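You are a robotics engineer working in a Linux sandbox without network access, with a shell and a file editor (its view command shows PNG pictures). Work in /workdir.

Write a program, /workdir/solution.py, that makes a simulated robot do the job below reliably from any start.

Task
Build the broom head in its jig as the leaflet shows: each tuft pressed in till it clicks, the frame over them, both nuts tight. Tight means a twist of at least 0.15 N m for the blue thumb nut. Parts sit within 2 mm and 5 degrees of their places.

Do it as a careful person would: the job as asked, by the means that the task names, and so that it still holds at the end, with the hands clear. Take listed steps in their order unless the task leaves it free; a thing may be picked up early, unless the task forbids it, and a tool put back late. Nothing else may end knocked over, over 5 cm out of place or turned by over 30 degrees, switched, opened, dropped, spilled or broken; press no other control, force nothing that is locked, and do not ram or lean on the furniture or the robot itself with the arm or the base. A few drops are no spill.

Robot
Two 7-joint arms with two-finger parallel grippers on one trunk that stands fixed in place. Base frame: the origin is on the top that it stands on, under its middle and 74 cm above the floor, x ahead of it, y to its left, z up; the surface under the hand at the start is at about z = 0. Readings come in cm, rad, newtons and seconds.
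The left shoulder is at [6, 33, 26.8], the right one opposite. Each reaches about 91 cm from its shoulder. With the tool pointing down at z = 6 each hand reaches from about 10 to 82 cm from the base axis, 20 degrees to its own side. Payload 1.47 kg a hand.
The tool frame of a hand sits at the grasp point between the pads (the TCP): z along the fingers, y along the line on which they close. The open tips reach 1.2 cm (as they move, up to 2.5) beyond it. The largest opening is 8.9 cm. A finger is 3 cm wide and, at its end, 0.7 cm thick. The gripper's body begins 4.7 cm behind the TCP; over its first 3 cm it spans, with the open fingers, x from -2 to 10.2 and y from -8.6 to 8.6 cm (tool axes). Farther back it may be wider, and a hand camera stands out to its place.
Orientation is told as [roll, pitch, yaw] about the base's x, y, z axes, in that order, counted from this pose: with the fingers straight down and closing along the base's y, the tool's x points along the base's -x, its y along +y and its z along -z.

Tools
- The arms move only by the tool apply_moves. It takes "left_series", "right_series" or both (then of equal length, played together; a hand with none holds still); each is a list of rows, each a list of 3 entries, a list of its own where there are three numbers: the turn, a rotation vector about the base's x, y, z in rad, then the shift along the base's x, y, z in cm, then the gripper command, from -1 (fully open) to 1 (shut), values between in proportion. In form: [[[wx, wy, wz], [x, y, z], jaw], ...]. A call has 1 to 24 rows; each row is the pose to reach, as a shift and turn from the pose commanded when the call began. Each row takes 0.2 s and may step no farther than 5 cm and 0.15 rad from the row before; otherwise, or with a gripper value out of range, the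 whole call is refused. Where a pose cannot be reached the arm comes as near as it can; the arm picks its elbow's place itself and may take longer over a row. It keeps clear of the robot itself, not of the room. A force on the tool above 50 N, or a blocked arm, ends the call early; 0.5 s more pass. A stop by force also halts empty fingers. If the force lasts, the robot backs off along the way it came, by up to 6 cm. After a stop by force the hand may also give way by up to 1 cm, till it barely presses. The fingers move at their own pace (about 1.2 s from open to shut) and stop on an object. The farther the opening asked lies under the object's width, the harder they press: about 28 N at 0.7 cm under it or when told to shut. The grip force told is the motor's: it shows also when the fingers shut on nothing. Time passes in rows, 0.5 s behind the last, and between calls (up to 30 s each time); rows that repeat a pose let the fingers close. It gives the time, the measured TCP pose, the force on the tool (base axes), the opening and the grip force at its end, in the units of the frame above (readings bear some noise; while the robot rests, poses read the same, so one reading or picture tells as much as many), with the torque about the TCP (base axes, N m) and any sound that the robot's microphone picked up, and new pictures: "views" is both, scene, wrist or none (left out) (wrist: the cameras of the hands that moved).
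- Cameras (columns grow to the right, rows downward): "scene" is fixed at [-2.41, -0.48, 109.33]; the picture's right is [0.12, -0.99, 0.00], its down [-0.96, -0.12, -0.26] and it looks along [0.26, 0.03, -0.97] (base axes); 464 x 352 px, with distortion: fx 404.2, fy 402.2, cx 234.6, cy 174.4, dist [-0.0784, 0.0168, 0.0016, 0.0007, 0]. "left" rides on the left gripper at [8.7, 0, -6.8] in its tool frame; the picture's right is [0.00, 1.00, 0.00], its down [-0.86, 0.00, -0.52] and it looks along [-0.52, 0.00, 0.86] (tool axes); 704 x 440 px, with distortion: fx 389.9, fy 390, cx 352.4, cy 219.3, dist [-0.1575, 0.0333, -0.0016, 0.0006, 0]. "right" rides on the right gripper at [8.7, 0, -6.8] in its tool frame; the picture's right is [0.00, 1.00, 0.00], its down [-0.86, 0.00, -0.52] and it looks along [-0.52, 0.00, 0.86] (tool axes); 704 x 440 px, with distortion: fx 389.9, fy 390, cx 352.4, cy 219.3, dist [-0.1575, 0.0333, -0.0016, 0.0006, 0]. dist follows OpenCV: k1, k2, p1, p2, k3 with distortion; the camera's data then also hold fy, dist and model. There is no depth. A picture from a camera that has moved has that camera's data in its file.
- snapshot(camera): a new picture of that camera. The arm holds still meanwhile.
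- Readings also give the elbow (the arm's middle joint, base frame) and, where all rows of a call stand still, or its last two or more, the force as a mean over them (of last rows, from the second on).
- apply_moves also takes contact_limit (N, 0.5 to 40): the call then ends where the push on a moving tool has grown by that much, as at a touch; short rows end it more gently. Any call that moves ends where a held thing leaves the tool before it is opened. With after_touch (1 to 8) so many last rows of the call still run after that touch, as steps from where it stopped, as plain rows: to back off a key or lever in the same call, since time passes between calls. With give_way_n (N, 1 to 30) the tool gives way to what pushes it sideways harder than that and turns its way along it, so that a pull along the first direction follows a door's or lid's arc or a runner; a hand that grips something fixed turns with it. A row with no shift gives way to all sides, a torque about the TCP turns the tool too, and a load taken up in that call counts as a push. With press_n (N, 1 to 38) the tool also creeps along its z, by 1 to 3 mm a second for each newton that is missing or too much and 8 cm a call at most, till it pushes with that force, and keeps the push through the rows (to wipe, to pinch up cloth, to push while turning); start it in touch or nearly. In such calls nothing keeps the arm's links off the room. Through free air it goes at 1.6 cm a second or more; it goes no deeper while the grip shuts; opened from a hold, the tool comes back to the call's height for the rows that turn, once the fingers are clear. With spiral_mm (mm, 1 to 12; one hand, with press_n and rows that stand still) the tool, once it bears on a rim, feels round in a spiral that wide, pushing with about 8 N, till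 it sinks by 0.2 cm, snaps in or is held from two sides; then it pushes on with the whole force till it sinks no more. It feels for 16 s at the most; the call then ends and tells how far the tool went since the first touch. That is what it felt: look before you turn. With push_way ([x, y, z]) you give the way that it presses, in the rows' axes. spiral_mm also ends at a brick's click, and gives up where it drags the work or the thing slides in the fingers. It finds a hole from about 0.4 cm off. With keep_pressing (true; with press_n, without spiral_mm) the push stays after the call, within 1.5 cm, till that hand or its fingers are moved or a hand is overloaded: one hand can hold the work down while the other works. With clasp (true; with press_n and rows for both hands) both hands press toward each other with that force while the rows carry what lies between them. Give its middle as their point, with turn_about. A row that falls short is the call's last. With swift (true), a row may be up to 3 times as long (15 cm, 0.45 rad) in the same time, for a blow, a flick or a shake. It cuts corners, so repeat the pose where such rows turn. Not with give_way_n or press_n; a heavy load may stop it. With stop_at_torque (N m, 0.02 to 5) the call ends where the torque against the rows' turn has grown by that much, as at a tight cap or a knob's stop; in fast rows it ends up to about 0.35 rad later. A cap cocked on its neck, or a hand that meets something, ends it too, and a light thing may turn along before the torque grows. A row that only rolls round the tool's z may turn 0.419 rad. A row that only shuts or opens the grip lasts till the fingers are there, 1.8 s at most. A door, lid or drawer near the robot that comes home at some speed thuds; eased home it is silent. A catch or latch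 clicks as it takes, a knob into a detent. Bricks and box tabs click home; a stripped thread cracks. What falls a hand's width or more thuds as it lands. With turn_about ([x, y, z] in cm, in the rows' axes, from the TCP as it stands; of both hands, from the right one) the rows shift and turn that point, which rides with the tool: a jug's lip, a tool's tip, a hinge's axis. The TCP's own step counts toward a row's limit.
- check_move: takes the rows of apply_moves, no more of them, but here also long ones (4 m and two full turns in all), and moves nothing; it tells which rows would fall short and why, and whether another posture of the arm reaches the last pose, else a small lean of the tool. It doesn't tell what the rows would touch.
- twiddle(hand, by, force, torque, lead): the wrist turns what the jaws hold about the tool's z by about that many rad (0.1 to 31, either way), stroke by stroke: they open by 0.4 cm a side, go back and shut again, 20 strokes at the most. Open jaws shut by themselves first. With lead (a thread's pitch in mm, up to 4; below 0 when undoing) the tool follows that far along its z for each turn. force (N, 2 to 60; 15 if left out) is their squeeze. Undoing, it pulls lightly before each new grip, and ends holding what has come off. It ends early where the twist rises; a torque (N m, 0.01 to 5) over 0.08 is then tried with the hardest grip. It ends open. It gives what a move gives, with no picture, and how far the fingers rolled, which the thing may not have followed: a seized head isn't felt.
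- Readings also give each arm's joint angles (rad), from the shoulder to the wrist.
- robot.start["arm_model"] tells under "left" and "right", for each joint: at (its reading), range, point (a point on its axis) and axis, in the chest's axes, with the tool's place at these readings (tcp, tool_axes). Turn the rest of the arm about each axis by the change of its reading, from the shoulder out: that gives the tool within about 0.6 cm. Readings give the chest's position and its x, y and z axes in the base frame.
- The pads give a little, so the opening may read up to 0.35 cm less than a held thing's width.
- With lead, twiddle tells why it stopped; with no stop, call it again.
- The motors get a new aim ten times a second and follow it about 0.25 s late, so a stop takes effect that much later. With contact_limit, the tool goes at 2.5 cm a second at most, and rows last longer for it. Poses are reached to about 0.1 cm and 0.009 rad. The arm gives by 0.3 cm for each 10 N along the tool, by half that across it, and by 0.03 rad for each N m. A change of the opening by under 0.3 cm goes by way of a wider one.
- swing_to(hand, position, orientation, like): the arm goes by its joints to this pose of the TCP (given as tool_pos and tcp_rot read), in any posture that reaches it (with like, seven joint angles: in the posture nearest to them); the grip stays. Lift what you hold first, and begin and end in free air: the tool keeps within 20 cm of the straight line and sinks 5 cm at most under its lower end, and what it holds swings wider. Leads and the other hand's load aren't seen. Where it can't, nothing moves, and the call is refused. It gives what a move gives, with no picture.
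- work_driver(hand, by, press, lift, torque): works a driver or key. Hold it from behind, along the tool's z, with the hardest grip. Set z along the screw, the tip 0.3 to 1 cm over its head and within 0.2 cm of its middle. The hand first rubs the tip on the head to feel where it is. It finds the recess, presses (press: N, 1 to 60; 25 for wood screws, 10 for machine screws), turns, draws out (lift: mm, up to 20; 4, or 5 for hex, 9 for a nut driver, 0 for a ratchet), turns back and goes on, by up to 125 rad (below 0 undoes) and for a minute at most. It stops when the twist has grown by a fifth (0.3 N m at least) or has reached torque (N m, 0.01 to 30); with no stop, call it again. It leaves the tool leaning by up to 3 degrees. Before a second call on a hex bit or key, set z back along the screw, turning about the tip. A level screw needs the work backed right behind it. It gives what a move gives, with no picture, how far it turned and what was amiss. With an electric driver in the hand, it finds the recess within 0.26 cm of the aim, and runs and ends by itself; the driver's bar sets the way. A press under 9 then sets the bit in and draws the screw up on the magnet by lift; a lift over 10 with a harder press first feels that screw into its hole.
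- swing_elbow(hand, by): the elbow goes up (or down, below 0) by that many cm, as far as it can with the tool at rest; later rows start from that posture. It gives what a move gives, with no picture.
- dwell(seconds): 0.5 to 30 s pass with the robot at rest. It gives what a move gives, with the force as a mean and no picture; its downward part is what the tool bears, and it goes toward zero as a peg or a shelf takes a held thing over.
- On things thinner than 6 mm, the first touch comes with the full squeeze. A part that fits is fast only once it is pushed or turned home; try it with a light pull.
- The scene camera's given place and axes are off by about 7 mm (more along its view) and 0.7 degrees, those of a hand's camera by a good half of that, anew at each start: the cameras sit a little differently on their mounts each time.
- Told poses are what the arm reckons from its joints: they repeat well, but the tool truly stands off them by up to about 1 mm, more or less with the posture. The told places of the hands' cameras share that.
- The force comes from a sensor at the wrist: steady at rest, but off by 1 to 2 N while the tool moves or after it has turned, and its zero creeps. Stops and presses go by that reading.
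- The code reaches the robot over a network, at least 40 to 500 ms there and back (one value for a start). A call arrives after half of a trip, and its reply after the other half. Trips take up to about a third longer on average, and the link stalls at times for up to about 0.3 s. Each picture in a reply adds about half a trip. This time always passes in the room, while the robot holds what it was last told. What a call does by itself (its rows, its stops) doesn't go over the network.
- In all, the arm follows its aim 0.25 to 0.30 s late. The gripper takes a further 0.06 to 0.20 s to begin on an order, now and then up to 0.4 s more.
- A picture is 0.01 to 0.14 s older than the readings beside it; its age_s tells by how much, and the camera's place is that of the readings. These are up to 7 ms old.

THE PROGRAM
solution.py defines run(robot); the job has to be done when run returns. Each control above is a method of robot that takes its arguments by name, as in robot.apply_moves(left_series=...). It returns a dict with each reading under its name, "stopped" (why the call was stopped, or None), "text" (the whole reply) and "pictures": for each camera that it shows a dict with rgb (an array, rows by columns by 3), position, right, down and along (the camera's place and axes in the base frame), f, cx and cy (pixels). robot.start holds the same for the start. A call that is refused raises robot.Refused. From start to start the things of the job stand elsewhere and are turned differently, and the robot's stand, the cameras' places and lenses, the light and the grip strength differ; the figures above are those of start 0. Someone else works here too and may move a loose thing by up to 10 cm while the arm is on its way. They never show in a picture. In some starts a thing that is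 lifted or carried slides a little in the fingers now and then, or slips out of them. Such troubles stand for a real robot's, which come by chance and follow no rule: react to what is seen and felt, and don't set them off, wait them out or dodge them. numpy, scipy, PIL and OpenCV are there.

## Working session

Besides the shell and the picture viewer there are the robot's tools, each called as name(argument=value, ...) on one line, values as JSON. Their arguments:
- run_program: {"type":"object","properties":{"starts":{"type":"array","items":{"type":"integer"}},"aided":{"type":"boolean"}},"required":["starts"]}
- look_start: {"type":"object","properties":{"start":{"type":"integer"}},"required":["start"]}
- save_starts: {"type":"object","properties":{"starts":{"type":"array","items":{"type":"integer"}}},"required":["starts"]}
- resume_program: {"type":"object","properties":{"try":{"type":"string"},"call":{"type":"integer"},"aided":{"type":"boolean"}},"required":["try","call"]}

Start 0 reads:
time: 0.0
left_tool_pos: [41.07, 21.41, 31.15]
left_tcp_rot: [0.0, -0.002, 0.002]
left_force: [0.0, 0.0, 0.0]
left_ft_torque: [0.0, 0.0, 0.0]
left_grip_width: 8.89
left_finger_force: 0.0
left_joint angles: [1.456, -0.651, -0.848, 2.145, -0.475, 1.475, -2.37]
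left_elbow: [8.2, 48.4, 52.2]
right_tool_pos: [37.53, -11.46, 39.82]
right_tcp_rot: [0.0, -0.002, 0.0]
right_force: [0.0, 0.0, 0.0]
right_ft_torque: [0.0, 0.0, 0.0]
right_grip_width: 8.89
right_finger_force: 0.1
right_joint angles: [0.972, -0.316, -0.297, 1.857, -0.091, 1.585, -2.454]
right_elbow: [4.81, -37.49, 56.19]
chest position: [-0.02, 0.0, 26.8]
chest axes: [[1.0, 0.0004, 0.0], [-0.0004, 1.0, 0.0], [0.0, 0.0, 1.0]]
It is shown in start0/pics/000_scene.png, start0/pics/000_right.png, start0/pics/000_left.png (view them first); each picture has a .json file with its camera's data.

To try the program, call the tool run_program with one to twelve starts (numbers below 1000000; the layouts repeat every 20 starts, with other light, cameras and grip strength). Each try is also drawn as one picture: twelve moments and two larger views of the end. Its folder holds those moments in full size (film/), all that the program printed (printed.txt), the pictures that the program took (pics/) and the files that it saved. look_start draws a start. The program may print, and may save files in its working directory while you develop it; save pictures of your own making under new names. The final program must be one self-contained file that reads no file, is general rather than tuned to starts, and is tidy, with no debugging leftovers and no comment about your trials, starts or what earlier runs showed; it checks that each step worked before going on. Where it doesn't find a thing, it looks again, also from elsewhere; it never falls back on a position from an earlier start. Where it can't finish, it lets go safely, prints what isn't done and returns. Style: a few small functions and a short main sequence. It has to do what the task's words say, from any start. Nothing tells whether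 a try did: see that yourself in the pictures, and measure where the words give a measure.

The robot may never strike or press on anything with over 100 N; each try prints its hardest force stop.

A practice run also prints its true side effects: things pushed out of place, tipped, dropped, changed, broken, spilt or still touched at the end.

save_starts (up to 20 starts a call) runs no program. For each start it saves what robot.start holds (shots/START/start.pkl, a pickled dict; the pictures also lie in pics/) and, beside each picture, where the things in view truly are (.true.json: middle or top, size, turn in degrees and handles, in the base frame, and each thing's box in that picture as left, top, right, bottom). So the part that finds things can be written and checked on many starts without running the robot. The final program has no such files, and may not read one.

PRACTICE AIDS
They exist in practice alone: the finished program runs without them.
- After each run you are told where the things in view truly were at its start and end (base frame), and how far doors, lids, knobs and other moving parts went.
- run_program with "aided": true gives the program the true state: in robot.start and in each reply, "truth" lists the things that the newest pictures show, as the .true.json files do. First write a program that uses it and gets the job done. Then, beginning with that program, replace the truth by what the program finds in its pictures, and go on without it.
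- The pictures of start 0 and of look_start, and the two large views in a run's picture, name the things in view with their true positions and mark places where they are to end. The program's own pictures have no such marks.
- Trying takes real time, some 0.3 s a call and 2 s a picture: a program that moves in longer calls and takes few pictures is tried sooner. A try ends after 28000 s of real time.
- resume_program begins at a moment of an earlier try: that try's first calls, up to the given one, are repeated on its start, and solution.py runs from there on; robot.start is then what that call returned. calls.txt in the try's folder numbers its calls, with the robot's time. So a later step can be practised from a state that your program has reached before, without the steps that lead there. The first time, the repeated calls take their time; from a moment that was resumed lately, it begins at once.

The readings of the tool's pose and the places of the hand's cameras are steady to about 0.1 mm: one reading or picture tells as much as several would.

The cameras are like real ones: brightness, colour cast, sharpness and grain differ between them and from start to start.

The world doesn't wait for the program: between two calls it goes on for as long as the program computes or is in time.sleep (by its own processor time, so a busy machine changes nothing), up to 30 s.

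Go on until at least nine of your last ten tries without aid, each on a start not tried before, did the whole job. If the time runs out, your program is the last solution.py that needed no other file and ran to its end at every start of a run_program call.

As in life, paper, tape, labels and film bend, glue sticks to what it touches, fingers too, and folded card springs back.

```bash
cd /workdir; ls -laR . | head -50; cat start0/pics/*.json; nproc; python3 -c "import cv2, scipy, numpy; print(cv2.__version__, scipy.__version__, numpy.__version__)"
```

```text
.:
total 16
drwxr-xr-x  4 agent agent 4096 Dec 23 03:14 .
drwxr-xr-x 22 root  root  4096 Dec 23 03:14 ..
drwxr-xr-x  2 agent agent 4096 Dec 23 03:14 pics
drwxr-xr-x  3 agent agent 4096 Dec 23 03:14 start0

./pics:
total 8
drwxr-xr-x 2 agent agent 4096 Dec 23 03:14 .
drwxr-xr-x 4 agent agent 4096 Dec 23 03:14 ..

./start0:
total 12
drwxr-xr-x 3 agent agent 4096 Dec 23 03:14 .
drwxr-xr-x 4 agent agent 4096 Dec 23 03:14 ..
drwxr-xr-x 2 agent agent 4096 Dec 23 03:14 pics

./start0/pics:
total 1052
drwxr-xr-x 2 agent agent   4096 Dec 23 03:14 .
drwxr-xr-x 3 agent agent   4096 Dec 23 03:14 ..
-rw-r--r-- 1 agent agent    269 Jan  1  1970 000_left.json
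-rw-r--r-- 1 agent agent 396358 Jan  1  1970 000_left.png
-rw-r--r-- 1 agent agent    271 Jan  1  1970 000_right.json
-rw-r--r-- 1 agent agent 421033 Jan  1  1970 000_right.png
-rw-r--r-- 1 agent agent    274 Jan  1  1970 000_scene.json
-rw-r--r-- 1 agent agent 234159 Jan  1  1970 000_scene.png
{"position": [32.35, 21.41, 37.92], "right": [-0.0024, 1.0, 0.0003], "down": [0.855, 0.0019, 0.5186], "along": [0.5186, 0.0015, -0.855], "f": 389.9, "cx": 352.4, "cy": 219.3, "fy": 390.0, "dist": [-0.1575, 0.0333, -0.0016, 0.0006, 0], "model": "radial", "age_s": 0.094}{"position": [28.82, -11.49, 46.65], "right": [-0.0016, 1.0, 0.0007], "down": [0.8551, 0.001, 0.5186], "along": [0.5186, 0.0015, -0.8551], "f": 389.9, "cx": 352.4, "cy": 219.3, "fy": 390.0, "dist": [-0.1575, 0.0333, -0.0016, 0.0006, 0], "model": "radial", "age_s": 0.093}{"position": [-2.41, -0.48, 109.33], "right": [0.1245, -0.9922, 0.0], "down": [-0.9579, -0.1202, -0.2607], "along": [0.2586, 0.0325, -0.9654], "f": 404.2, "cx": 234.6, "cy": 174.4, "fy": 402.2, "dist": [-0.0784, 0.0168, 0.0016, 0.0007, 0], "model": "radial", "age_s": 0.116}2
4.12.0 1.16.1 2.3.5
```

View /workdir/start0/pics/000_scene.png

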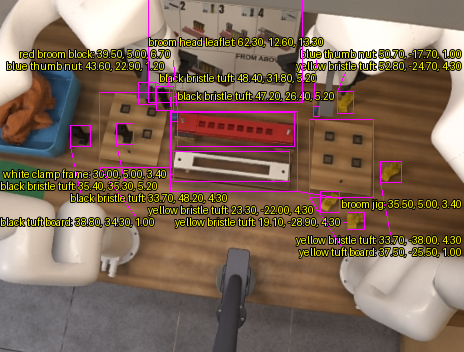

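View /workdir/start0/pics/000_right.png

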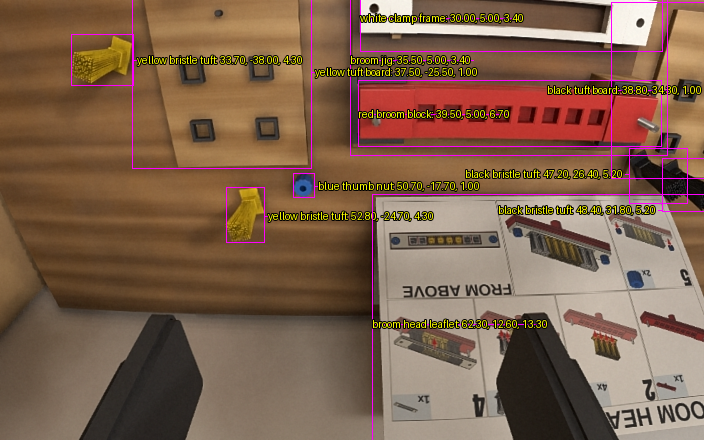

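View /workdir/start0/pics/000_left.png

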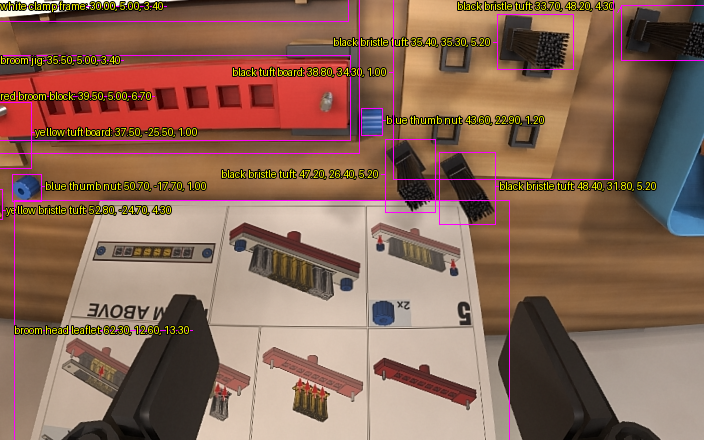

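save_starts(starts=[0,1,2,3,4,5,6,7,8,9,10,11,12,13,14,15,16,17,18,19])

```text
shots/0: start.pkl, pics/000_scene.true.json, pics/000_right.true.json, pics/000_left.true.json
shots/1: start.pkl, pics/000_scene.true.json, pics/000_right.true.json, pics/000_left.true.json
shots/2: start.pkl, pics/000_scene.true.json, pics/000_right.true.json, pics/000_left.true.json
shots/3: start.pkl, pics/000_scene.true.json, pics/000_right.true.json, pics/000_left.true.json
shots/4: start.pkl, pics/000_scene.true.json, pics/000_right.true.json, pics/000_left.true.json
shots/5: start.pkl, pics/000_scene.true.json, pics/000_right.true.json, pics/000_left.true.json
shots/6: start.pkl, pics/000_scene.true.json, pics/000_right.true.json, pics/000_left.true.json
shots/7: start.pkl, pics/000_scene.true.json, pics/000_right.true.json, pics/000_left.true.json
shots/8: start.pkl, pics/000_scene.true.json, pics/000_right.true.json, pics/000_left.true.json
shots/9: start.pkl, pics/000_scene.true.json, pics/000_right.true.json, pics/000_left.true.json
shots/10: start.pkl, pics/000_scene.true.json, pics/000_right.true.json, pics/000_left.true.json
shots/11: start.pkl, pics/000_scene.true.json, pics/000_right.true.json, pics/000_left.true.json
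shots/12: start.pkl, pics/000_scene.true.json, pics/000_right.true.json, pics/000_left.true.json
shots/13: start.pkl, pics/000_scene.true.json, pics/000_right.true.json, pics/000_left.true.json
shots/14: start.pkl, pics/000_scene.true.json, pics/000_right.true.json, pics/000_left.true.json
shots/15: start.pkl, pics/000_scene.true.json, pics/000_right.true.json, pics/000_left.true.json
shots/16: start.pkl, pics/000_scene.true.json, pics/000_right.true.json, pics/000_left.true.json
shots/17: start.pkl, pics/000_scene.true.json, pics/000_right.true.json, pics/000_left.true.json
shots/18: start.pkl, pics/000_scene.true.json, pics/000_right.true.json, pics/000_left.true.json
shots/19: start.pkl, pics/000_scene.true.json, pics/000_right.true.json, pics/000_left.true.json
```

look_start(start=1)

```text
time: 0.0
left_tool_pos: [36.12, 15.11, 39.64]
left_tcp_rot: [0.0, 0.0, 0.0]
left_force: [0.0, 0.0, 0.0]
left_ft_torque: [0.0, 0.0, 0.0]
left_grip_width: 8.88
left_finger_force: 0.0
left_joint angles: [1.052, -0.443, -0.377, 1.948, -0.159, 1.607, -2.438]
left_elbow: [3.61, 41.01, 55.42]
right_tool_pos: [35.96, -15.44, 37.52]
right_tcp_rot: [0.0, 0.0, 0.0]
right_force: [0.0, 0.0, 0.0]
right_ft_torque: [0.0, 0.0, 0.0]
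right_grip_width: 8.88
right_finger_force: 0.0
right_joint angles: [1.089, -0.478, -0.41, 2.028, -0.185, 1.557, -2.417]
right_elbow: [3.6, -42.08, 54.99]
chest position: [-0.02, -0.01, 26.8]
chest axes: [[1.0, 0.0, 0.0], [0.0, 1.0, 0.0], [0.0, 0.0, 1.0]]
pictures: runs/002_start1/pics/000_scene.png, runs/002_start1/pics/000_right.png, runs/002_start1/pics/000_left.png
```

```bash
cd /workdir; cat shots/0/pics/000_scene.true.json | python3 -m json.tool --compact | head -c 8000; echo; python3 -c "
import pickle
s=pickle.load(open('shots/0/start.pkl','rb'))
for k,v in s.items():
    if k=='pictures':
        for c,p in v.items(): print(c,{a:(b if a!='rgb' else b.shape) for a,b in p.items()})
    else: print(k,v)
"
```

```text
{"time_s":0.0,"things":[{"name":"white clamp frame","centre":[30.0,5.0,3.4],"size":[31.2,4.6,1.2],"yaw":-90.0,"tilt":0,"foot_top_z":[2.8,4.0],"box":[173,151,289,181]},{"name":"black bristle tuft","centre":[35.4,35.3,5.2],"size":[2.4,3.8,8.6],"yaw":90.0,"tilt":0,"foot_top_z":[0.9,9.5],"box":[116,123,133,144]},{"name":"black bristle tuft","centre":[33.7,48.2,4.3],"size":[2.4,3.8,8.6],"yaw":87.0,"tilt":0,"foot_top_z":[0.0,8.6],"box":[70,125,90,146]},{"name":"black bristle tuft","centre":[47.2,26.4,5.2],"size":[2.4,3.8,8.6],"yaw":-54.0,"tilt":0,"foot_top_z":[0.9,9.5],"box":[156,86,173,110]},{"name":"black bristle tuft","centre":[48.4,31.8,5.2],"size":[2.4,3.8,8.6],"yaw":124.0,"tilt":0,"foot_top_z":[0.9,9.5],"box":[138,82,155,104]},{"name":"yellow bristle tuft","centre":[52.8,-24.7,4.3],"size":[2.4,3.8,8.6],"yaw":98.0,"tilt":0,"foot_top_z":[0.0,8.6],"box":[337,91,353,113]},{"name":"yellow bristle tuft","centre":[19.1,-28.9,4.3],"size":[2.4,3.8,8.6],"yaw":97.0,"tilt":0,"foot_top_z":[0.0,8.6],"box":[347,212,364,229]},{"name":"yellow bristle tuft","centre":[33.7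,-38.0,4.3],"size":[2.4,3.8,8.6],"yaw":-116.0,"tilt":0,"foot_top_z":[0.0,8.6],"box":[380,161,401,182]},{"name":"yellow bristle tuft","centre":[23.3,-22.0,4.3],"size":[2.4,3.8,8.6],"yaw":-117.0,"tilt":0,"foot_top_z":[0.0,8.6],"box":[320,191,339,212]},{"name":"blue thumb nut","centre":[43.6,22.9,1.2],"size":[2.4,2.4,2.0],"yaw":-178.0,"tilt":90,"foot_top_z":[0.0,2.4],"box":[171,112,177,121]},{"name":"blue thumb nut","centre":[50.7,-17.7,1.0],"size":[2.4,2.4,2.0],"yaw":-61.0,"tilt":0,"foot_top_z":[0.0,2.0],"box":[313,106,319,116]},{"name":"red broom block","centre":[39.5,5.0,6.7],"size":[31.6,5.2,8.9],"yaw":-90.0,"tilt":0,"foot_top_z":[2.2,11.1],"box":[177,112,294,146]},{"name":"broom head leaflet","centre":[62.3,12.6,13.3],"size":[42.0,19.3,26.5],"yaw":-90.0,"tilt":0,"foot_top_z":[0.0,26.5],"box":[148,-2,302,102]},{"name":"black tuft board","centre":[38.8,34.3,1.0],"size":[17.0,21.0,1.9],"yaw":-91.0,"tilt":0,"foot_top_z":[0.0,1.9],"box":[99,92,171,167]},{"name":"broom jig","centre":[35.5,5.0,3.4],"size":[33.0,20.0,6.8],"yaw":-90.0,"tilt":0,"foot_top_z":[0.0,6.8],"box":[170,111,297,191]},{"name":"yellow tuft board","centre":[37.5,-25.5,1.0],"size":[17.0,21.0,1.9],"yaw":-90.0,"tilt":0,"foot_top_z":[0.0,1.9],"box":[309,119,373,197]}]}

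stopped None
text time: 0.0
left_tool_pos: [41.07, 21.41, 31.15]
left_tcp_rot: [0.0, -0.002, 0.002]
left_force: [0.0, 0.0, 0.0]
left_ft_torque: [0.0, 0.0, 0.0]
left_grip_width: 8.89
left_finger_force: 0.0
left_joint angles: [1.456, -0.651, -0.848, 2.145, -0.475, 1.475, -2.37]
left_elbow: [8.2, 48.4, 52.2]
right_tool_pos: [37.53, -11.46, 39.82]
right_tcp_rot: [0.0, -0.002, 0.0]
right_force: [0.0, 0.0, 0.0]
right_ft_torque: [0.0, 0.0, 0.0]
right_grip_width: 8.89
right_finger_force: 0.1
right_joint angles: [0.972, -0.316, -0.297, 1.857, -0.091, 1.585, -2.454]
right_elbow: [4.81, -37.49, 56.19]
chest position: [-0.02, 0.0, 26.8]
chest axes: [[1.0, 0.0004, 0.0], [-0.0004, 1.0, 0.0], [0.0, 0.0, 1.0]]
time 0.0
left_tool_pos [41.07, 21.41, 31.15]
left_tcp_rot [0.0, -0.002, 0.002]
left_force [0.0, 0.0, 0.0]
left_ft_torque [0.0, 0.0, 0.0]
left_grip_width 8.89
left_finger_force 0.0
left_joint angles [1.456, -0.651, -0.848, 2.145, -0.475, 1.475, -2.37]
left_elbow [8.2, 48.4, 52.2]
right_tool_pos [37.53, -11.46, 39.82]
right_tcp_rot [0.0, -0.002, 0.0]
right_force [0.0, 0.0, 0.0]
right_ft_torque [0.0, 0.0, 0.0]
right_grip_width 8.89
right_finger_force 0.1
right_joint angles [0.972, -0.316, -0.297, 1.857, -0.091, 1.585, -2.454]
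right_elbow [4.81, -37.49, 56.19]
chest position [-0.02, 0.0, 26.8]
chest axes [[1.0, 0.0004, 0.0], [-0.0004, 1.0, 0.0], [0.0, 0.0, 1.0]]
scene {'position': array([ -2.41,  -0.48, 109.33]), 'right': array([ 0.1245, -0.9922,  0.    ]), 'down': array([-0.9579, -0.1202, -0.2607]), 'along': array([ 0.2586,  0.0325, -0.9654]), 'f': 404.2, 'cx': 234.6, 'cy': 174.4, 'fy': 402.2, 'dist': array([-0.0784,  0.0168,  0.0016,  0.0007,  0.    ]), 'model': 'radial', 'age_s': 0.116, 'rgb': (352, 464, 3)}
right {'position': array([ 28.82, -11.49,  46.65]), 'right': array([-1.6e-03,  1.0e+00,  7.0e-04]), 'down': array([0.8551, 0.001 , 0.5186]), 'along': array([ 0.5186,  0.0015, -0.8551]), 'f': 389.9, 'cx': 352.4, 'cy': 219.3, 'fy': 390.0, 'dist': array([-0.1575,  0.0333, -0.0016,  0.0006,  0.    ]), 'model': 'radial', 'age_s': 0.093, 'rgb': (440, 704, 3)}
left {'position': array([32.35, 21.41, 37.92]), 'right': array([-2.4e-03,  1.0e+00,  3.0e-04]), 'down': array([0.855 , 0.0019, 0.5186]), 'along': array([ 0.5186,  0.0015, -0.855 ]), 'f': 389.9, 'cx': 352.4, 'cy': 219.3, 'fy': 390.0, 'dist': array([-0.1575,  0.0333, -0.0016,  0.0006,  0.    ]), 'model': 'radial', 'age_s': 0.094, 'rgb': (440, 704, 3)}
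arm_model {'left': {'at': [1.45491, -0.65153, -0.84753, 2.14536, -0.47525, 1.47428, -2.36981], 'range': [[-3.05433, 3.05433], [-2.02458, 2.05949], [-3.05433, 3.05433], [-0.05236, 3.15905], [-3.05433, 3.05433], [-1.65806, 3.10669], [-3.05433, 3.05433]], 'point': [[6.0, 33.0, 0.0], [6.0, 33.0, 0.0], [3.94, 50.65, 23.3], [8.17, 48.36, 25.41], [35.57, 26.69, 29.01], [35.57, 26.69, 29.01], [41.04, 21.4, 19.32]], 'axis': [[0.0, 0.0, -1.0], [0.9933, 0.1157, 0.0], [0.0701, -0.6023, -0.7952], [0.5885, 0.6686, -0.4545], [-0.7143, 0.6934, 0.0953], [0.6966, 0.7174, 0.0011], [-0.0016, 0.0, 1.0]], 'slides': [False, False, False, False, False, False, False], 'tcp': [41.07, 21.4, 4.34], 'tool_axes': [[-1.0, -0.001, -0.0016], [-0.001, 1.0, 0.0], [0.0016, 0.0, -1.0]]}, 'right': {'at': [0.97215, -0.3166, -0.29653, 1.8579, -0.09146, 1.58546, -2.45376], 'range': [[-3.05433, 3.05433], [-2.02458, 2.05949], [-3.05433, 3.05433], [-0.05236, 3.15905], [-3.05433, 3.05433], [-1.65806, 3.10669], [-3.05433, 3.05433]], 'point': [[6.0, -33.0, 0.0], [6.0, -33.0, 0.0], [0.86, -40.53, 27.85], [4.82, -37.46, 29.41], [31.62, -16.33, 37.69], [31.62, -16.33, 37.69], [37.5, -11.5, 28.0]], 'axis': [[0.0, 0.0, 1.0], [-0.8261, 0.5635, 0.0], [-0.1754, -0.2572, 0.9503], [-0.6336, 0.7683, 0.0909], [0.7723, 0.635, 0.0165], [-0.6351, 0.7724, -0.0004], [0.0016, 0.0008, -1.0]], 'slides': [False, False, False, False, False, False, False], 'tcp': [37.53, -11.49, 13.02], 'tool_axes': [[-1.0, -0.0002, -0.0016], [-0.0002, 1.0, 0.0008], [0.0016, 0.0008, -1.0]]}}
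```

View /workdir/runs/002_start1/pics/000_scene.png

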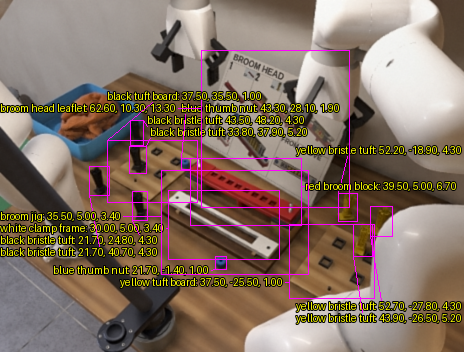

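View /workdir/runs/002_start1/pics/000_left.png

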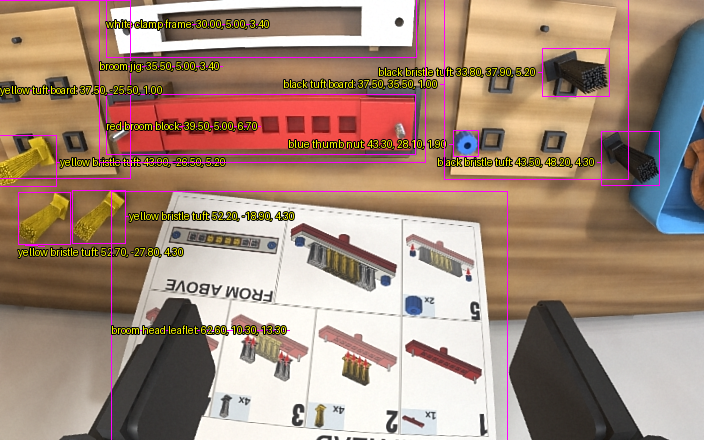

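View /workdir/runs/002_start1/pics/000_right.png

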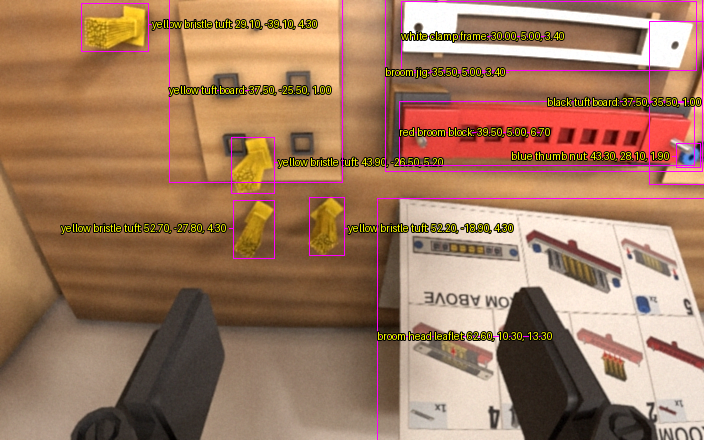

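```bash
cd /workdir; cat > dump.py <<'E'
import json,pickle,glob
for s in range(20):
    seen={}
    for c in ['scene','left','right']:
        for t in json.load(open(f'shots/{s}/pics/000_{c}.true.json'))['things']:
            seen.setdefault((t['name'],tuple(t['centre'])),[t,''])[1]+=c[0]
    st=pickle.load(open(f'shots/{s}/start.pkl','rb'))
    print('==',s,st['left_tool_pos'],st['right_tool_pos'],st['pictures']['scene']['position'],st['chest position'], st['chest axes'][0])
    for k in sorted(seen):
        t,c=seen[k]
        print('  ',t['name'][:14].ljust(14),t['centre'],t['yaw'],t['tilt'],t['foot_top_z'],c, {a:b for a,b in t.items() if a not in('name','centre','size','yaw','tilt','foot_top_z','box')} or '')
E
python3 dump.py | grep -v -e "tuft bo" -e "tuft boa"
```

```text
== 0 [41.07, 21.41, 31.15] [37.53, -11.46, 39.82] [ -2.41  -0.48 109.33] [-0.02, 0.0, 26.8] [1.0, 0.0004, 0.0]
   black bristle  [33.7, 48.2, 4.3] 87.0 0 [0.0, 8.6] slr 
   black bristle  [35.4, 35.3, 5.2] 90.0 0 [0.9, 9.5] slr 
   black bristle  [47.2, 26.4, 5.2] -54.0 0 [0.9, 9.5] slr 
   black bristle  [48.4, 31.8, 5.2] 124.0 0 [0.9, 9.5] slr 
   blue thumb nut [43.6, 22.9, 1.2] -178.0 90 [0.0, 2.4] slr 
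   blue thumb nut [50.7, -17.7, 1.0] -61.0 0 [0.0, 2.0] slr 
   broom head lea [62.3, 12.6, 13.3] -90.0 0 [0.0, 26.5] slr 
   broom jig      [35.5, 5.0, 3.4] -90.0 0 [0.0, 6.8] slr 
   red broom bloc [39.5, 5.0, 6.7] -90.0 0 [2.2, 11.1] slr 
   white clamp fr [30.0, 5.0, 3.4] -90.0 0 [2.8, 4.0] slr 
   yellow bristle [19.1, -28.9, 4.3] 97.0 0 [0.0, 8.6] slr 
   yellow bristle [23.3, -22.0, 4.3] -117.0 0 [0.0, 8.6] slr 
   yellow bristle [33.7, -38.0, 4.3] -116.0 0 [0.0, 8.6] slr 
   yellow bristle [52.8, -24.7, 4.3] 98.0 0 [0.0, 8.6] slr 
== 1 [36.12, 15.11, 39.64] [35.96, -15.44, 37.52] [-25.05 -40.29  86.33] [-0.02, -0.01, 26.8] [1.0, 0.0, 0.0]
   black bristle  [21.7, 24.8, 4.3] 124.0 0 [0.0, 8.6] slr 
   black bristle  [21.7, 40.7, 4.3] -100.0 0 [0.0, 8.6] slr 
   black bristle  [33.8, 37.9, 5.2] 23.0 0 [0.9, 9.5] slr 
   black bristle  [43.5, 48.2, 4.3] 126.0 0 [0.0, 8.6] slr 
   blue thumb nut [21.7, -1.4, 1.0] -158.0 0 [0.0, 2.0] slr 
   blue thumb nut [43.3, 28.1, 1.9] 134.0 0 [0.9, 2.9] slr 
   broom head lea [62.6, 10.3, 13.3] -96.0 0 [0.0, 26.5] slr 
   broom jig      [35.5, 5.0, 3.4] -90.0 0 [0.0, 6.8] slr 
   red broom bloc [39.5, 5.0, 6.7] -90.0 0 [2.2, 11.1] slr 
   white clamp fr [30.0, 5.0, 3.4] -90.0 0 [2.8, 4.0] slr 
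   yellow bristle [29.1, -39.1, 4.3] -105.0 0 [0.0, 8.6] slr 
   yellow bristle [43.9, -26.5, 5.2] -81.0 0 [0.9, 9.5] slr 
   yellow bristle [52.2, -18.9, 4.3] -137.0 0 [0.0, 8.6] slr 
   yellow bristle [52.7, -27.8, 4.3] 55.0 0 [0.0, 8.6] slr 
== 2 [31.6, 5.16, 39.66] [43.32, -39.24, 31.54] [-9.13 -1.08 78.34] [0.0, 0.01, 26.78] [1.0, 0.0, 0.0]
   black bristle  [22.7, 17.5, 4.3] 72.0 0 [0.0, 8.6] slr 
   black bristle  [33.5, 31.0, 5.2] -96.0 0 [0.9, 9.5] slr 
   black bristle  [38.9, 17.7, 5.2] -86.0 0 [0.9, 9.5] slr 
   black bristle  [51.7, 34.4, 4.3] 140.0 0 [0.0, 8.6] slr 
   blue thumb nut [21.6, 25.1, 1.0] -76.0 0 [0.0, 2.0] slr 
   blue thumb nut [47.8, -39.0, 1.9] -90.0 0 [0.9, 2.9] slr 
   broom head lea [61.5, -10.8, 13.3] -88.0 0 [0.0, 26.5] slr 
   broom jig      [35.5, -5.0, 3.4] -90.0 0 [0.0, 6.8] slr 
   red broom bloc [39.5, -5.0, 6.7] -90.0 0 [2.2, 11.1] slr 
   white clamp fr [30.0, -5.0, 3.4] -90.0 0 [2.8, 4.0] slr 
   yellow bristle [23.1, -32.2, 4.3] 58.0 0 [0.0, 8.6] slr 
   yellow bristle [28.5, -41.7, 5.2] -90.0 0 [0.9, 9.5] slr 
   yellow bristle [33.4, -32.1, 5.2] 2.0 0 [0.9, 9.5] slr 
   yellow bristle [46.5, -33.9, 5.2] -108.0 0 [0.9, 9.5] slr 
== 3 [36.79, 13.43, 40.38] [34.68, -18.35, 39.52] [-11.29  37.49  96.76] [-0.0, 0.01, 26.79] [1.0, 0.0, 0.0]
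   black bristle  [22.3, 31.0, 4.3] 17.0 0 [0.0, 8.6] slr 
   black bristle  [34.7, 39.5, 4.3] -177.0 0 [0.0, 8.6] slr 
   black bristle  [42.3, 36.3, 4.3] 147.0 0 [0.0, 8.6] slr 
   black bristle  [50.6, 7.6, 4.3] -149.0 0 [0.0, 8.6] slr 
   blue thumb nut [20.9, -7.6, 1.0] -94.0 0 [0.0, 2.0] slr 
   blue thumb nut [29.8, 27.1, 1.9] 75.0 0 [0.9, 2.9] slr 
   broom head lea [64.0, -5.0, 13.3] -90.0 0 [0.0, 26.5] slr 
   broom jig      [35.5, -5.0, 3.4] -90.0 0 [0.0, 6.8] slr 
   red broom bloc [39.5, -5.0, 6.7] -90.0 0 [2.2, 11.1] slr 
   white clamp fr [30.0, -5.0, 3.4] -90.0 0 [2.8, 4.0] slr 
   yellow bristle [50.2, -48.8, 4.3] 0.0 0 [0.0, 8.6] slr 
   yellow bristle [50.9, -27.1, 4.3] 9.0 0 [0.0, 8.6] slr 
   yellow bristle [51.3, -9.0, 4.3] -176.0 0 [0.0, 8.6] slr 
   yellow bristle [52.9, -33.1, 1.2] 44.0 90 [0.0, 2.4] slr 
== 4 [39.73, 23.61, 27.89] [37.82, -10.16, 31.88] [-9.37  0.69 78.08] [0.03, 0.01, 26.79] [1.0, 0.0004, 0.0]
   black bristle  [23.5, 35.3, 5.2] -47.0 0 [0.9, 9.5] slr 
   black bristle  [31.9, 32.2, 5.2] -134.0 0 [0.9, 9.5] slr 
   black bristle  [32.3, 51.6, 4.3] 6.0 0 [0.0, 8.6] slr 
   black bristle  [45.9, 44.8, 4.3] -54.0 0 [0.0, 8.6] slr 
   blue thumb nut [15.3, 23.9, 1.0] 114.0 0 [0.0, 2.0] slr 
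   blue thumb nut [46.1, -27.8, 1.0] 109.0 0 [0.0, 2.0] slr 
   broom head lea [58.9, 18.0, 13.3] -89.0 0 [0.0, 26.5] slr 
   broom jig      [30.5, 10.0, 3.4] -90.0 0 [0.0, 6.8] slr 
   red broom bloc [34.5, 10.0, 6.7] -90.0 0 [2.2, 11.1] slr 
   white clamp fr [25.0, 10.0, 3.4] -90.0 0 [2.8, 4.0] slr 
   yellow bristle [8.6, -18.6, 4.3] 85.0 0 [0.0, 8.6] slr 
   yellow bristle [11.7, 6.8, 4.3] -12.0 0 [0.0, 8.6] slr 
   yellow bristle [37.5, -10.4, 4.3] -67.0 0 [0.0, 8.6] slr 
   yellow bristle [44.9, -34.9, 4.3] 114.0 0 [0.0, 8.6] slr 
== 5 [38.61, 6.62, 34.34] [40.01, -23.24, 33.4] [ 9.49 66.88 67.28] [0.0, -0.0, 26.8] [1.0, 0.0004, 0.0]
   black bristle  [15.1, 16.9, 4.3] 171.0 0 [0.0, 8.6] slr 
   black bristle  [24.9, 18.3, 4.3] -62.0 0 [0.0, 8.6] slr 
   black bristle  [34.8, 25.4, 5.2] -49.0 0 [0.9, 9.5] slr 
   black bristle  [51.4, 16.8, 4.3] -175.0 0 [0.0, 8.6] slr 
   blue thumb nut [27.6, 31.0, 1.9] 106.0 0 [0.9, 2.9] slr 
   blue thumb nut [32.8, -27.5, 1.9] 155.0 0 [0.9, 2.9] slr 
   broom head lea [64.6, -5.5, 13.3] -90.0 0 [0.0, 26.5] slr 
   broom jig      [35.5, -5.0, 3.4] -90.0 0 [0.0, 6.8] slr 
   red broom bloc [39.5, -5.0, 6.7] -90.0 0 [2.2, 11.1] slr 
   white clamp fr [30.0, -5.0, 3.4] -90.0 0 [2.8, 4.0] slr 
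   yellow bristle [19.9, -11.5, 4.3] 41.0 0 [0.0, 8.6] slr 
   yellow bristle [22.0, -44.6, 1.2] 32.0 90 [0.0, 2.4] slr 
   yellow bristle [40.5, -24.7, 5.2] -99.0 0 [0.9, 9.5] slr 
   yellow bristle [51.0, -19.3, 4.3] -15.0 0 [0.0, 8.6] slr 
== 6 [34.32, 18.84, 35.62] [38.47, -7.31, 30.54] [-2.8  98.96 39.99] [-0.0, -0.0, 26.8] [1.0, 0.0, 0.0]
   black bristle  [18.3, 34.1, 4.3] -130.0 0 [0.0, 8.6] slr 
   black bristle  [24.0, 48.5, 5.2] -3.0 0 [0.9, 9.5] slr 
   black bristle  [38.0, 53.3, 4.3] 67.0 0 [0.0, 8.6] slr 
   black bristle  [42.4, 30.1, 4.3] -112.0 0 [0.0, 8.6] slr 
   blue thumb nut [29.3, -34.5, 1.0] 5.0 0 [0.0, 2.0] slr 
   blue thumb nut [35.0, 31.0, 1.5] -14.0 28 [-0.1, 3.1] slr 
   broom head lea [58.0, 15.0, 13.3] -91.0 0 [0.0, 26.5] slr 
   broom jig      [30.5, 10.0, 3.4] -90.0 0 [0.0, 6.8] slr 
   red broom bloc [34.5, 10.0, 6.7] -90.0 0 [2.2, 11.1] slr 
   white clamp fr [25.0, 10.0, 3.4] -90.0 0 [2.8, 4.0] slr 
   yellow bristle [23.2, -10.5, 4.3] 61.0 0 [0.0, 8.6] slr 
   yellow bristle [47.3, -17.4, 4.3] 151.0 0 [0.0, 8.6] slr 
   yellow bristle [48.2, -29.9, 4.3] 134.0 0 [0.0, 8.6] slr 
== 7 [34.39, 30.97, 37.24] [31.89, -2.82, 38.55] [-37.79 110.61 140.21] [-0.01, 0.0, 26.81] [1.0, 0.0004, 0.0]
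   black bristle  [21.4, 34.2, 4.3] -54.0 0 [0.0, 8.6] slr 
   black bristle  [29.1, 42.1, 5.2] -28.0 0 [0.9, 9.5] slr 
   black bristle  [44.5, 56.2, 4.3] -67.0 0 [0.0, 8.6] slr 
   black bristle  [50.5, 44.8, 4.3] 87.0 0 [0.0, 8.6] slr 
   blue thumb nut [21.9, 50.8, 1.0] 28.0 0 [0.0, 2.0] slr 
   blue thumb nut [35.1, -5.0, 1.0] -89.0 0 [0.0, 2.0] slr 
   broom head lea [64.6, 14.5, 13.3] -91.0 0 [0.0, 26.5] slr 
   broom jig      [35.5, 15.0, 3.4] -90.0 0 [0.0, 6.8] slr 
   red broom bloc [39.5, 15.0, 6.7] -90.0 0 [2.2, 11.1] slr 
   white clamp fr [30.0, 15.0, 3.4] -90.0 0 [2.8, 4.0] slr 
   yellow bristle [23.0, -7.2, 4.3] 65.0 0 [0.0, 8.6] slr 
   yellow bristle [33.9, -22.3, 5.2] -38.0 0 [0.9, 9.5] slr 
   yellow bristle [37.6, -30.3, 4.3] -114.0 0 [0.0, 8.6] slr 
   yellow bristle [43.9, -16.1, 5.2] -109.0 0 [0.9, 9.5] slr 
== 8 [35.68, 16.16, 33.39] [37.61, -10.95, 30.34] [-8.91  0.4  78.48] [-0.01, 0.01, 26.79] [1.0, 0.0004, 0.0]
   black bristle  [22.3, 27.2, 4.3] 115.0 0 [0.0, 8.6] slr 
   black bristle  [29.5, 42.1, 5.2] -37.0 0 [0.9, 9.5] slr 
   black bristle  [35.8, 36.4, 5.2] 91.0 0 [0.9, 9.5] slr 
   black bristle  [38.5, 24.8, 4.3] 121.0 0 [0.0, 8.6] slr 
   blue thumb nut [49.0, -3.3, 1.0] 62.0 0 [0.0, 2.0] slr 
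   blue thumb nut [50.2, 45.5, 1.0] -77.0 0 [0.0, 2.0] slr 
   broom head lea [62.4, -1.8, 13.3] -90.0 0 [0.0, 26.5] slr 
   broom jig      [35.5, 5.0, 3.4] -90.0 0 [0.0, 6.8] slr 
   red broom bloc [39.5, 5.0, 6.7] -90.0 0 [2.2, 11.1] slr 
   white clamp fr [30.0, 5.0, 3.4] -90.0 0 [2.8, 4.0] slr 
   yellow bristle [21.7, -29.8, 4.3] -34.0 0 [0.0, 8.6] slr 
   yellow bristle [31.3, -37.3, 4.3] 176.0 0 [0.0, 8.6] slr 
   yellow bristle [46.6, -24.0, 5.2] 92.0 0 [0.9, 9.5] slr 
   yellow bristle [48.7, 9.6, 4.3] -4.0 0 [0.0, 8.6] slr 
== 9 [37.21, 12.19, 33.06] [41.0, -27.63, 35.37] [-11.11 -51.44  97.89] [0.01, 0.0, 26.79] [1.0, 0.0004, 0.0]
   black bristle  [17.4, 27.7, 4.3] 75.0 0 [0.0, 8.6] slr 
   black bristle  [19.2, 21.1, 4.3] -51.0 0 [0.0, 8.6] slr 
   black bristle  [34.3, 32.3, 5.2] 175.0 0 [0.9, 9.5] slr 
   black bristle  [37.2, 40.4, 4.3] 153.0 0 [0.0, 8.6] slr 
   blue thumb nut [33.1, -42.4, 1.0] 83.0 0 [0.0, 2.0] slr 
   blue thumb nut [46.9, 44.1, 1.0] 57.0 0 [0.0, 2.0] slr 
   broom head lea [58.0, 2.9, 13.3] -91.0 0 [0.0, 26.5] slr 
   broom jig      [30.5, 0.0, 3.4] -90.0 0 [0.0, 6.8] slr 
   red broom bloc [34.5, 0.0, 6.7] -90.0 0 [2.2, 11.1] slr 
   white clamp fr [25.0, 0.0, 3.4] -90.0 0 [2.8, 4.0] slr 
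   yellow bristle [17.5, -30.3, 4.3] 172.0 0 [0.0, 8.6] slr 
   yellow bristle [22.1, -36.1, 5.2] -157.0 0 [0.9, 9.5] slr 
   yellow bristle [45.9, -43.4, 4.3] 128.0 0 [0.0, 8.6] slr 
   yellow bristle [49.8, -26.5, 1.6] -87.0 95 [-0.7, 3.9] slr 
== 10 [38.21, 8.62, 35.02] [35.27, -17.03, 35.28] [-8.82  0.12 78.56] [0.0, -0.01, 26.8] [1.0, 0.0, 0.0]
   black bristle  [23.9, 37.8, 4.3] 179.0 0 [0.0, 8.6] slr 
   black bristle  [31.9, 38.0, 4.3] 39.0 0 [0.0, 8.6] slr 
   black bristle  [34.9, 14.7, 4.3] -174.0 0 [0.0, 8.6] slr 
   black bristle  [45.7, 17.6, 5.2] -39.0 0 [0.9, 9.5] slr 
   blue thumb nut [24.6, -33.2, 1.0] 156.0 0 [0.0, 2.0] slr 
   blue thumb nut [47.4, 35.1, 1.5] -16.0 28 [-0.1, 3.0] slr 
   broom head lea [64.0, -9.8, 13.3] -86.0 0 [0.0, 26.5] slr 
   broom jig      [35.5, -5.0, 3.4] -90.0 0 [0.0, 6.8] slr 
   red broom bloc [39.5, -5.0, 6.7] -90.0 0 [2.2, 11.1] slr 
   white clamp fr [30.0, -5.0, 3.4] -90.0 0 [2.8, 4.0] slr 
   yellow bristle [32.8, -25.1, 4.3] 66.0 0 [0.0, 8.6] slr 
   yellow bristle [34.7, -32.1, 5.2] -60.0 0 [0.9, 9.5] slr 
   yellow bristle [46.8, -43.6, 5.2] 162.0 0 [0.9, 9.5] slr 
   yellow bristle [51.8, -38.3, 4.3] -106.0 0 [0.0, 8.6] slr 
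== 11 [32.61, 21.59, 40.45] [38.45, -7.34, 38.0] [-22.52 -30.43  91.37] [0.01, -0.0, 26.8] [1.0, 0.0004, 0.0]
   black bristle  [21.9, 58.1, 1.2] -35.0 90 [0.0, 2.4] slr 
   black bristle  [32.0, 58.4, 4.3] -25.0 0 [0.0, 8.6] slr 
   black bristle  [44.2, 35.8, 4.3] 66.0 0 [0.0, 8.6] slr 
   black bristle  [50.7, 32.9, 4.3] 8.0 0 [0.0, 8.6] slr 
   blue thumb nut [22.1, 37.6, 1.0] -56.0 0 [0.0, 2.0] slr 
   blue thumb nut [34.4, -14.9, 1.9] 154.0 0 [0.9, 2.9] slr 
   broom head lea [64.0, 15.8, 13.3] -91.0 0 [0.0, 26.5] slr 
   broom jig      [35.5, 15.0, 3.4] -90.0 0 [0.0, 6.8] slr 
   red broom bloc [39.5, 15.0, 6.7] -90.0 0 [2.2, 11.1] slr 
   white clamp fr [30.0, 15.0, 3.4] -90.0 0 [2.8, 4.0] slr 
   yellow bristle [19.5, -5.6, 4.3] 109.0 0 [0.0, 8.6] slr 
   yellow bristle [24.0, -12.8, 4.3] -108.0 0 [0.0, 8.6] slr 
   yellow bristle [36.3, -30.1, 4.3] -31.0 0 [0.0, 8.6] slr 
   yellow bristle [52.1, -10.1, 4.3] 19.0 0 [0.0, 8.6] slr 
== 12 [36.58, 13.83, 37.16] [36.3, -14.7, 33.14] [-4.4  83.   45.84] [0.0, 0.0, 26.8] [1.0, 0.0004, 0.0]
   black bristle  [27.4, 42.0, 5.2] 159.0 0 [0.9, 9.5] slr 
   black bristle  [31.6, 25.5, 4.3] 118.0 0 [0.0, 8.6] slr 
   black bristle  [44.3, 43.3, 5.2] -120.0 0 [0.9, 9.5] slr 
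   black bristle  [52.9, 31.2, 4.3] 114.0 0 [0.0, 8.6] slr 
   blue thumb nut [23.6, -21.5, 1.0] -169.0 0 [0.0, 2.0] slr 
   blue thumb nut [42.5, 24.2, 1.2] -167.0 90 [-0.5, 2.9] slr 
   broom head lea [63.5, 6.2, 13.3] -86.0 0 [0.0, 26.5] slr 
   broom jig      [35.5, 5.0, 3.4] -90.0 0 [0.0, 6.8] slr 
   red broom bloc [39.5, 5.0, 6.7] -90.0 0 [2.2, 11.1] slr 
   white clamp fr [30.0, 5.0, 3.4] -90.0 0 [2.8, 4.0] slr 
   yellow bristle [29.0, -33.5, 5.2] 131.0 0 [0.9, 9.5] slr 
   yellow bristle [37.9, -40.4, 4.3] -115.0 0 [0.0, 8.6] slr 
   yellow bristle [48.1, -22.4, 5.2] 130.0 0 [0.9, 9.5] slr 
   yellow bristle [49.4, 5.8, 4.3] -173.0 0 [0.0, 8.6] slr 
== 13 [38.4, 7.72, 35.8] [47.7, -46.13, 33.62] [-9.07 -0.74 78.34] [0.0, -0.01, 26.81] [1.0, 0.0004, 0.0]
   black bristle  [32.2, 13.7, 5.2] -2.0 0 [0.9, 9.5] slr 
   black bristle  [33.6, 34.1, 2.7] 139.0 73 [-0.3, 5.8] slr 
   black bristle  [40.7, 29.2, 5.2] 123.0 0 [0.9, 9.5] slr 
   black bristle  [47.5, 17.1, 1.2] 160.0 90 [0.0, 2.4] slr 
   blue thumb nut [35.1, -36.9, 1.9] 78.0 0 [0.9, 2.9] slr 
   blue thumb nut [41.5, 10.0, 1.2] -162.0 90 [-0.5, 2.9] slr 
   broom head lea [58.9, -10.1, 13.3] -87.0 0 [0.0, 26.5] slr 
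   broom jig      [30.5, -10.0, 3.4] -90.0 0 [0.0, 6.8] slr 
   red broom bloc [34.5, -10.0, 6.7] -90.0 0 [2.2, 11.1] slr 
   white clamp fr [25.0, -10.0, 3.4] -90.0 0 [2.8, 4.0] slr 
   yellow bristle [24.8, -35.0, 5.2] -180.0 0 [0.9, 9.5] slr 
   yellow bristle [44.0, -22.4, 4.3] -9.0 0 [0.0, 8.6] slr 
   yellow bristle [44.1, -15.6, 4.3] 145.0 0 [0.0, 8.6] slr 
== 14 [39.46, 41.59, 34.96] [32.05, 0.17, 37.18] [-67.93  90.99  92.57] [-0.01, -0.0, 26.78] [1.0, 0.0004, 0.0]
   black bristle  [17.1, 36.5, 4.3] -42.0 0 [0.0, 8.6] slr 
   black bristle  [27.0, 53.5, 5.2] -93.0 0 [0.9, 9.5] slr 
   black bristle  [29.8, 33.1, 2.5] 158.0 79 [-0.2, 5.3] slr 
   black bristle  [29.8, 58.0, 4.3] 70.0 0 [0.0, 8.6] slr 
   blue thumb nut [41.5, -29.7, 1.0] -14.0 0 [0.0, 2.0] slr 
   blue thumb nut [42.8, 46.3, 1.9] 176.0 0 [0.9, 2.9] slr 
   broom head lea [58.3, 23.1, 13.3] -88.0 0 [0.0, 26.5] slr 
   broom jig      [30.5, 15.0, 3.4] -90.0 0 [0.0, 6.8] slr 
   red broom bloc [34.5, 15.0, 6.7] -90.0 0 [2.2, 11.1] slr 
   white clamp fr [24.9, 14.9, 3.4] -89.0 0 [2.8, 4.0] slr 
   yellow bristle [10.6, -4.1, 4.3] 67.0 0 [0.0, 8.6] slr 
   yellow bristle [10.9, 14.8, 4.3] 124.0 0 [0.0, 8.6] slr 
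   yellow bristle [12.1, -13.5, 4.3] -119.0 0 [0.0, 8.6] slr 
   yellow bristle [20.7, -11.5, 4.3] -174.0 0 [0.0, 8.6] slr 
== 15 [31.69, 4.71, 40.06] [43.23, -35.26, 30.07] [14.99 72.19 56.52] [-0.01, -0.0, 26.8] [1.0, 0.0, 0.0]
   black bristle  [19.0, 13.1, 4.3] 67.0 0 [0.0, 8.6] slr 
   black bristle  [39.5, 31.9, 5.2] -109.0 0 [0.9, 9.5] slr 
   black bristle  [39.7, 15.3, 4.3] -57.0 0 [0.0, 8.6] slr 
   black bristle  [53.0, 23.5, 4.3] -147.0 0 [0.0, 8.6] slr 
   blue thumb nut [22.3, -29.6, 1.0] 142.0 0 [0.0, 2.0] slr 
   blue thumb nut [23.9, 19.4, 1.0] -152.0 0 [0.0, 2.0] slr 
   broom head lea [63.9, -8.0, 13.3] -93.0 0 [0.0, 26.5] slr 
   broom jig      [35.5, -5.0, 3.4] -90.0 0 [0.0, 6.8] slr 
   red broom bloc [39.5, -5.0, 6.7] -90.0 0 [2.2, 11.1] slr 
   white clamp fr [30.0, -5.0, 3.4] -90.0 0 [2.8, 4.0] slr 
   yellow bristle [27.6, -27.6, 5.2] 27.0 0 [0.9, 9.5] slr 
   yellow bristle [35.6, -48.3, 4.3] -18.0 0 [0.0, 8.6] slr 
   yellow bristle [35.6, -29.2, 5.2] -168.0 0 [0.9, 9.5] slr 
   yellow bristle [49.5, -40.1, 4.3] -122.0 0 [0.0, 8.6] slr 
== 16 [42.29, 18.63, 30.4] [35.2, -17.21, 38.27] [ -2.36  -8.24 109.24] [-0.0, -0.01, 26.79] [1.0, 0.0, 0.0]
   black bristle  [20.6, 23.2, 4.3] 53.0 0 [0.0, 8.6] slr 
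   black bristle  [22.3, 40.2, 4.3] 40.0 0 [0.0, 8.6] slr 
   black bristle  [39.9, 46.3, 4.3] 111.0 0 [0.0, 8.6] slr 
   black bristle  [45.3, 24.9, 4.3] -113.0 0 [0.0, 8.6] slr 
   blue thumb nut [21.6, 29.3, 1.0] -45.0 0 [0.0, 2.0] slr 
   blue thumb nut [42.5, -37.7, 1.0] 9.0 0 [0.0, 2.0] slr 
   broom head lea [61.0, 2.1, 13.3] -89.0 0 [0.0, 26.5] slr 
   broom jig      [35.5, 5.0, 3.4] -90.0 0 [0.0, 6.8] slr 
   red broom bloc [39.5, 5.0, 6.7] -90.0 0 [2.2, 11.1] slr 
   white clamp fr [30.0, 5.0, 3.4] -90.0 0 [2.8, 4.0] slr 
   yellow bristle [22.3, -22.0, 4.3] -77.0 0 [0.0, 8.6] slr 
   yellow bristle [32.9, -19.9, 5.2] 9.0 0 [0.9, 9.5] slr 
   yellow bristle [41.5, -15.3, 4.3] -47.0 0 [0.0, 8.6] slr 
   yellow bristle [51.3, -24.5, 4.3] -145.0 0 [0.0, 8.6] slr 
== 17 [34.68, 18.08, 36.91] [45.29, -19.48, 30.12] [-3.63 99.52 57.3 ] [-0.01, 0.0, 26.79] [1.0, 0.0004, 0.0]
   black bristle  [23.0, 54.7, 4.3] -19.0 0 [0.0, 8.6] slr 
   black bristle  [23.5, 34.0, 1.6] -28.0 95 [-0.7, 3.9] slr 
   black bristle  [49.0, 23.4, 4.3] -79.0 0 [0.0, 8.6] slr 
   black bristle  [51.1, 58.9, 4.3] 84.0 0 [0.0, 8.6] slr 
   blue thumb nut [37.0, 58.4, 1.0] -11.0 0 [0.0, 2.0] slr 
   blue thumb nut [41.5, -30.2, 1.0] -111.0 0 [0.0, 2.0] slr 
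   broom head lea [63.9, 11.8, 13.3] -88.0 0 [0.0, 26.5] slr 
   broom jig      [35.5, 15.0, 3.4] -90.0 0 [0.0, 6.8] slr 
   red broom bloc [39.5, 15.0, 6.7] -90.0 0 [2.2, 11.1] slr 
   white clamp fr [30.0, 15.0, 3.4] -90.0 0 [2.8, 4.0] slr 
   yellow bristle [21.6, -11.8, 4.3] -100.0 0 [0.0, 8.6] slr 
   yellow bristle [35.6, -28.8, 4.3] 41.0 0 [0.0, 8.6] slr 
   yellow bristle [49.7, -26.2, 4.3] 28.0 0 [0.0, 8.6] slr 
   yellow bristle [50.2, -1.5, 4.3] 14.0 0 [0.0, 8.6] slr 
== 18 [37.58, 10.98, 37.65] [38.95, -24.99, 30.93] [ 7.35 80.49 47.88] [0.01, -0.02, 26.8] [1.0, 0.0004, 0.0]
   black bristle  [22.0, 18.7, 4.3] 160.0 0 [0.0, 8.6] slr 
   black bristle  [43.7, 14.5, 4.3] 83.0 0 [0.0, 8.6] slr 
   black bristle  [50.7, 29.6, 4.3] 45.0 0 [0.0, 8.6] slr 
   black bristle  [52.2, 21.0, 4.3] -30.0 0 [0.0, 8.6] slr 
   blue thumb nut [21.6, -32.4, 1.0] 0.0 0 [0.0, 2.0] slr 
   blue thumb nut [40.3, 22.3, 1.9] -149.0 0 [0.9, 2.9] slr 
   broom head lea [64.0, -11.5, 13.3] -92.0 0 [0.0, 26.5] slr 
   broom jig      [35.5, -5.0, 3.4] -90.0 0 [0.0, 6.8] slr 
   red broom bloc [39.5, -5.0, 6.7] -90.0 0 [2.2, 11.1] slr 
   white clamp fr [30.0, -5.0, 3.4] -90.0 0 [2.8, 4.0] slr 
   yellow bristle [32.4, -25.1, 4.3] 68.0 0 [0.0, 8.6] slr 
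   yellow bristle [42.2, -48.9, 4.3] 79.0 0 [0.0, 8.6] slr 
   yellow bristle [49.4, -18.7, 4.3] -147.0 0 [0.0, 8.6] slr 
== 19 [37.34, 11.85, 32.55] [40.52, -22.29, 31.07] [ 2.43 71.44 55.17] [-0.03, -0.01, 26.8] [1.0, 0.0004, 0.0]
   black bristle  [17.2, 24.6, 4.3] 154.0 0 [0.0, 8.6] slr 
   black bristle  [30.5, 20.9, 4.3] -19.0 0 [0.0, 8.6] slr 
   black bristle  [41.1, 26.8, 5.2] 150.0 0 [0.9, 9.5] slr 
   black bristle  [46.8, 28.0, 4.3] 115.0 0 [0.0, 8.6] slr 
   blue thumb nut [39.0, -19.7, 1.0] -129.0 0 [0.0, 2.0] slr 
   blue thumb nut [39.5, 20.5, 1.0] -143.0 0 [0.0, 2.0] slr 
   broom head lea [59.3, 3.1, 13.3] -91.0 0 [0.0, 26.5] slr 
   broom jig      [30.5, 0.0, 3.4] -90.0 0 [0.0, 6.8] slr 
   red broom bloc [34.5, 0.0, 6.7] -90.0 0 [2.2, 11.1] slr 
   white clamp fr [25.0, 0.0, 3.4] -90.0 0 [2.8, 4.0] slr 
   yellow bristle [17.7, -26.9, 4.3] -27.0 0 [0.0, 8.6] slr 
   yellow bristle [34.7, -31.4, 5.2] -28.0 0 [0.9, 9.5] slr 
   yellow bristle [41.1, -32.8, 5.2] -108.0 0 [0.9, 9.5] slr 
   yellow bristle [47.7, -24.7, 4.3] 19.0 0 [0.0, 8.6] slr 
```

```bash
cd /workdir; mkdir -p v; cat > mont.py <<'E'
import pickle,cv2,numpy as np
S=[pickle.load(open(f'shots/{s}/start.pkl','rb')) for s in range(20)]
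for k in range(2):
    ims=[]
    for s in range(k*10,k*10+10):
        im=S[s]['pictures']['scene']['rgb'][:,:,::-1].copy()
        cv2.putText(im,str(s),(5,20),0,0.7,(0,255,0),2); ims.append(im)
    ims+= [ims[0]*0]*2
    cv2.imwrite(f'v/scene{k}.png',np.vstack([np.hstack(ims[i*4:i*4+4]) for i in range(3)]))
for k in range(5):
    rows=[]
    for s in range(k*4,k*4+4):
        ims=[]
        for c in ['left','right']:
            im=S[s]['pictures'][c]['rgb'][::-1,::-1,::-1].copy()
            cv2.putText(im,str(s),(5,20),0,0.7,(0,255,0),2); ims.append(im)
        rows.append(np.hstack(ims))
    cv2.imwrite(f'v/wrist{k}.png',np.vstack(rows))
E
python3 mont.py
```

```text
(no output)
```

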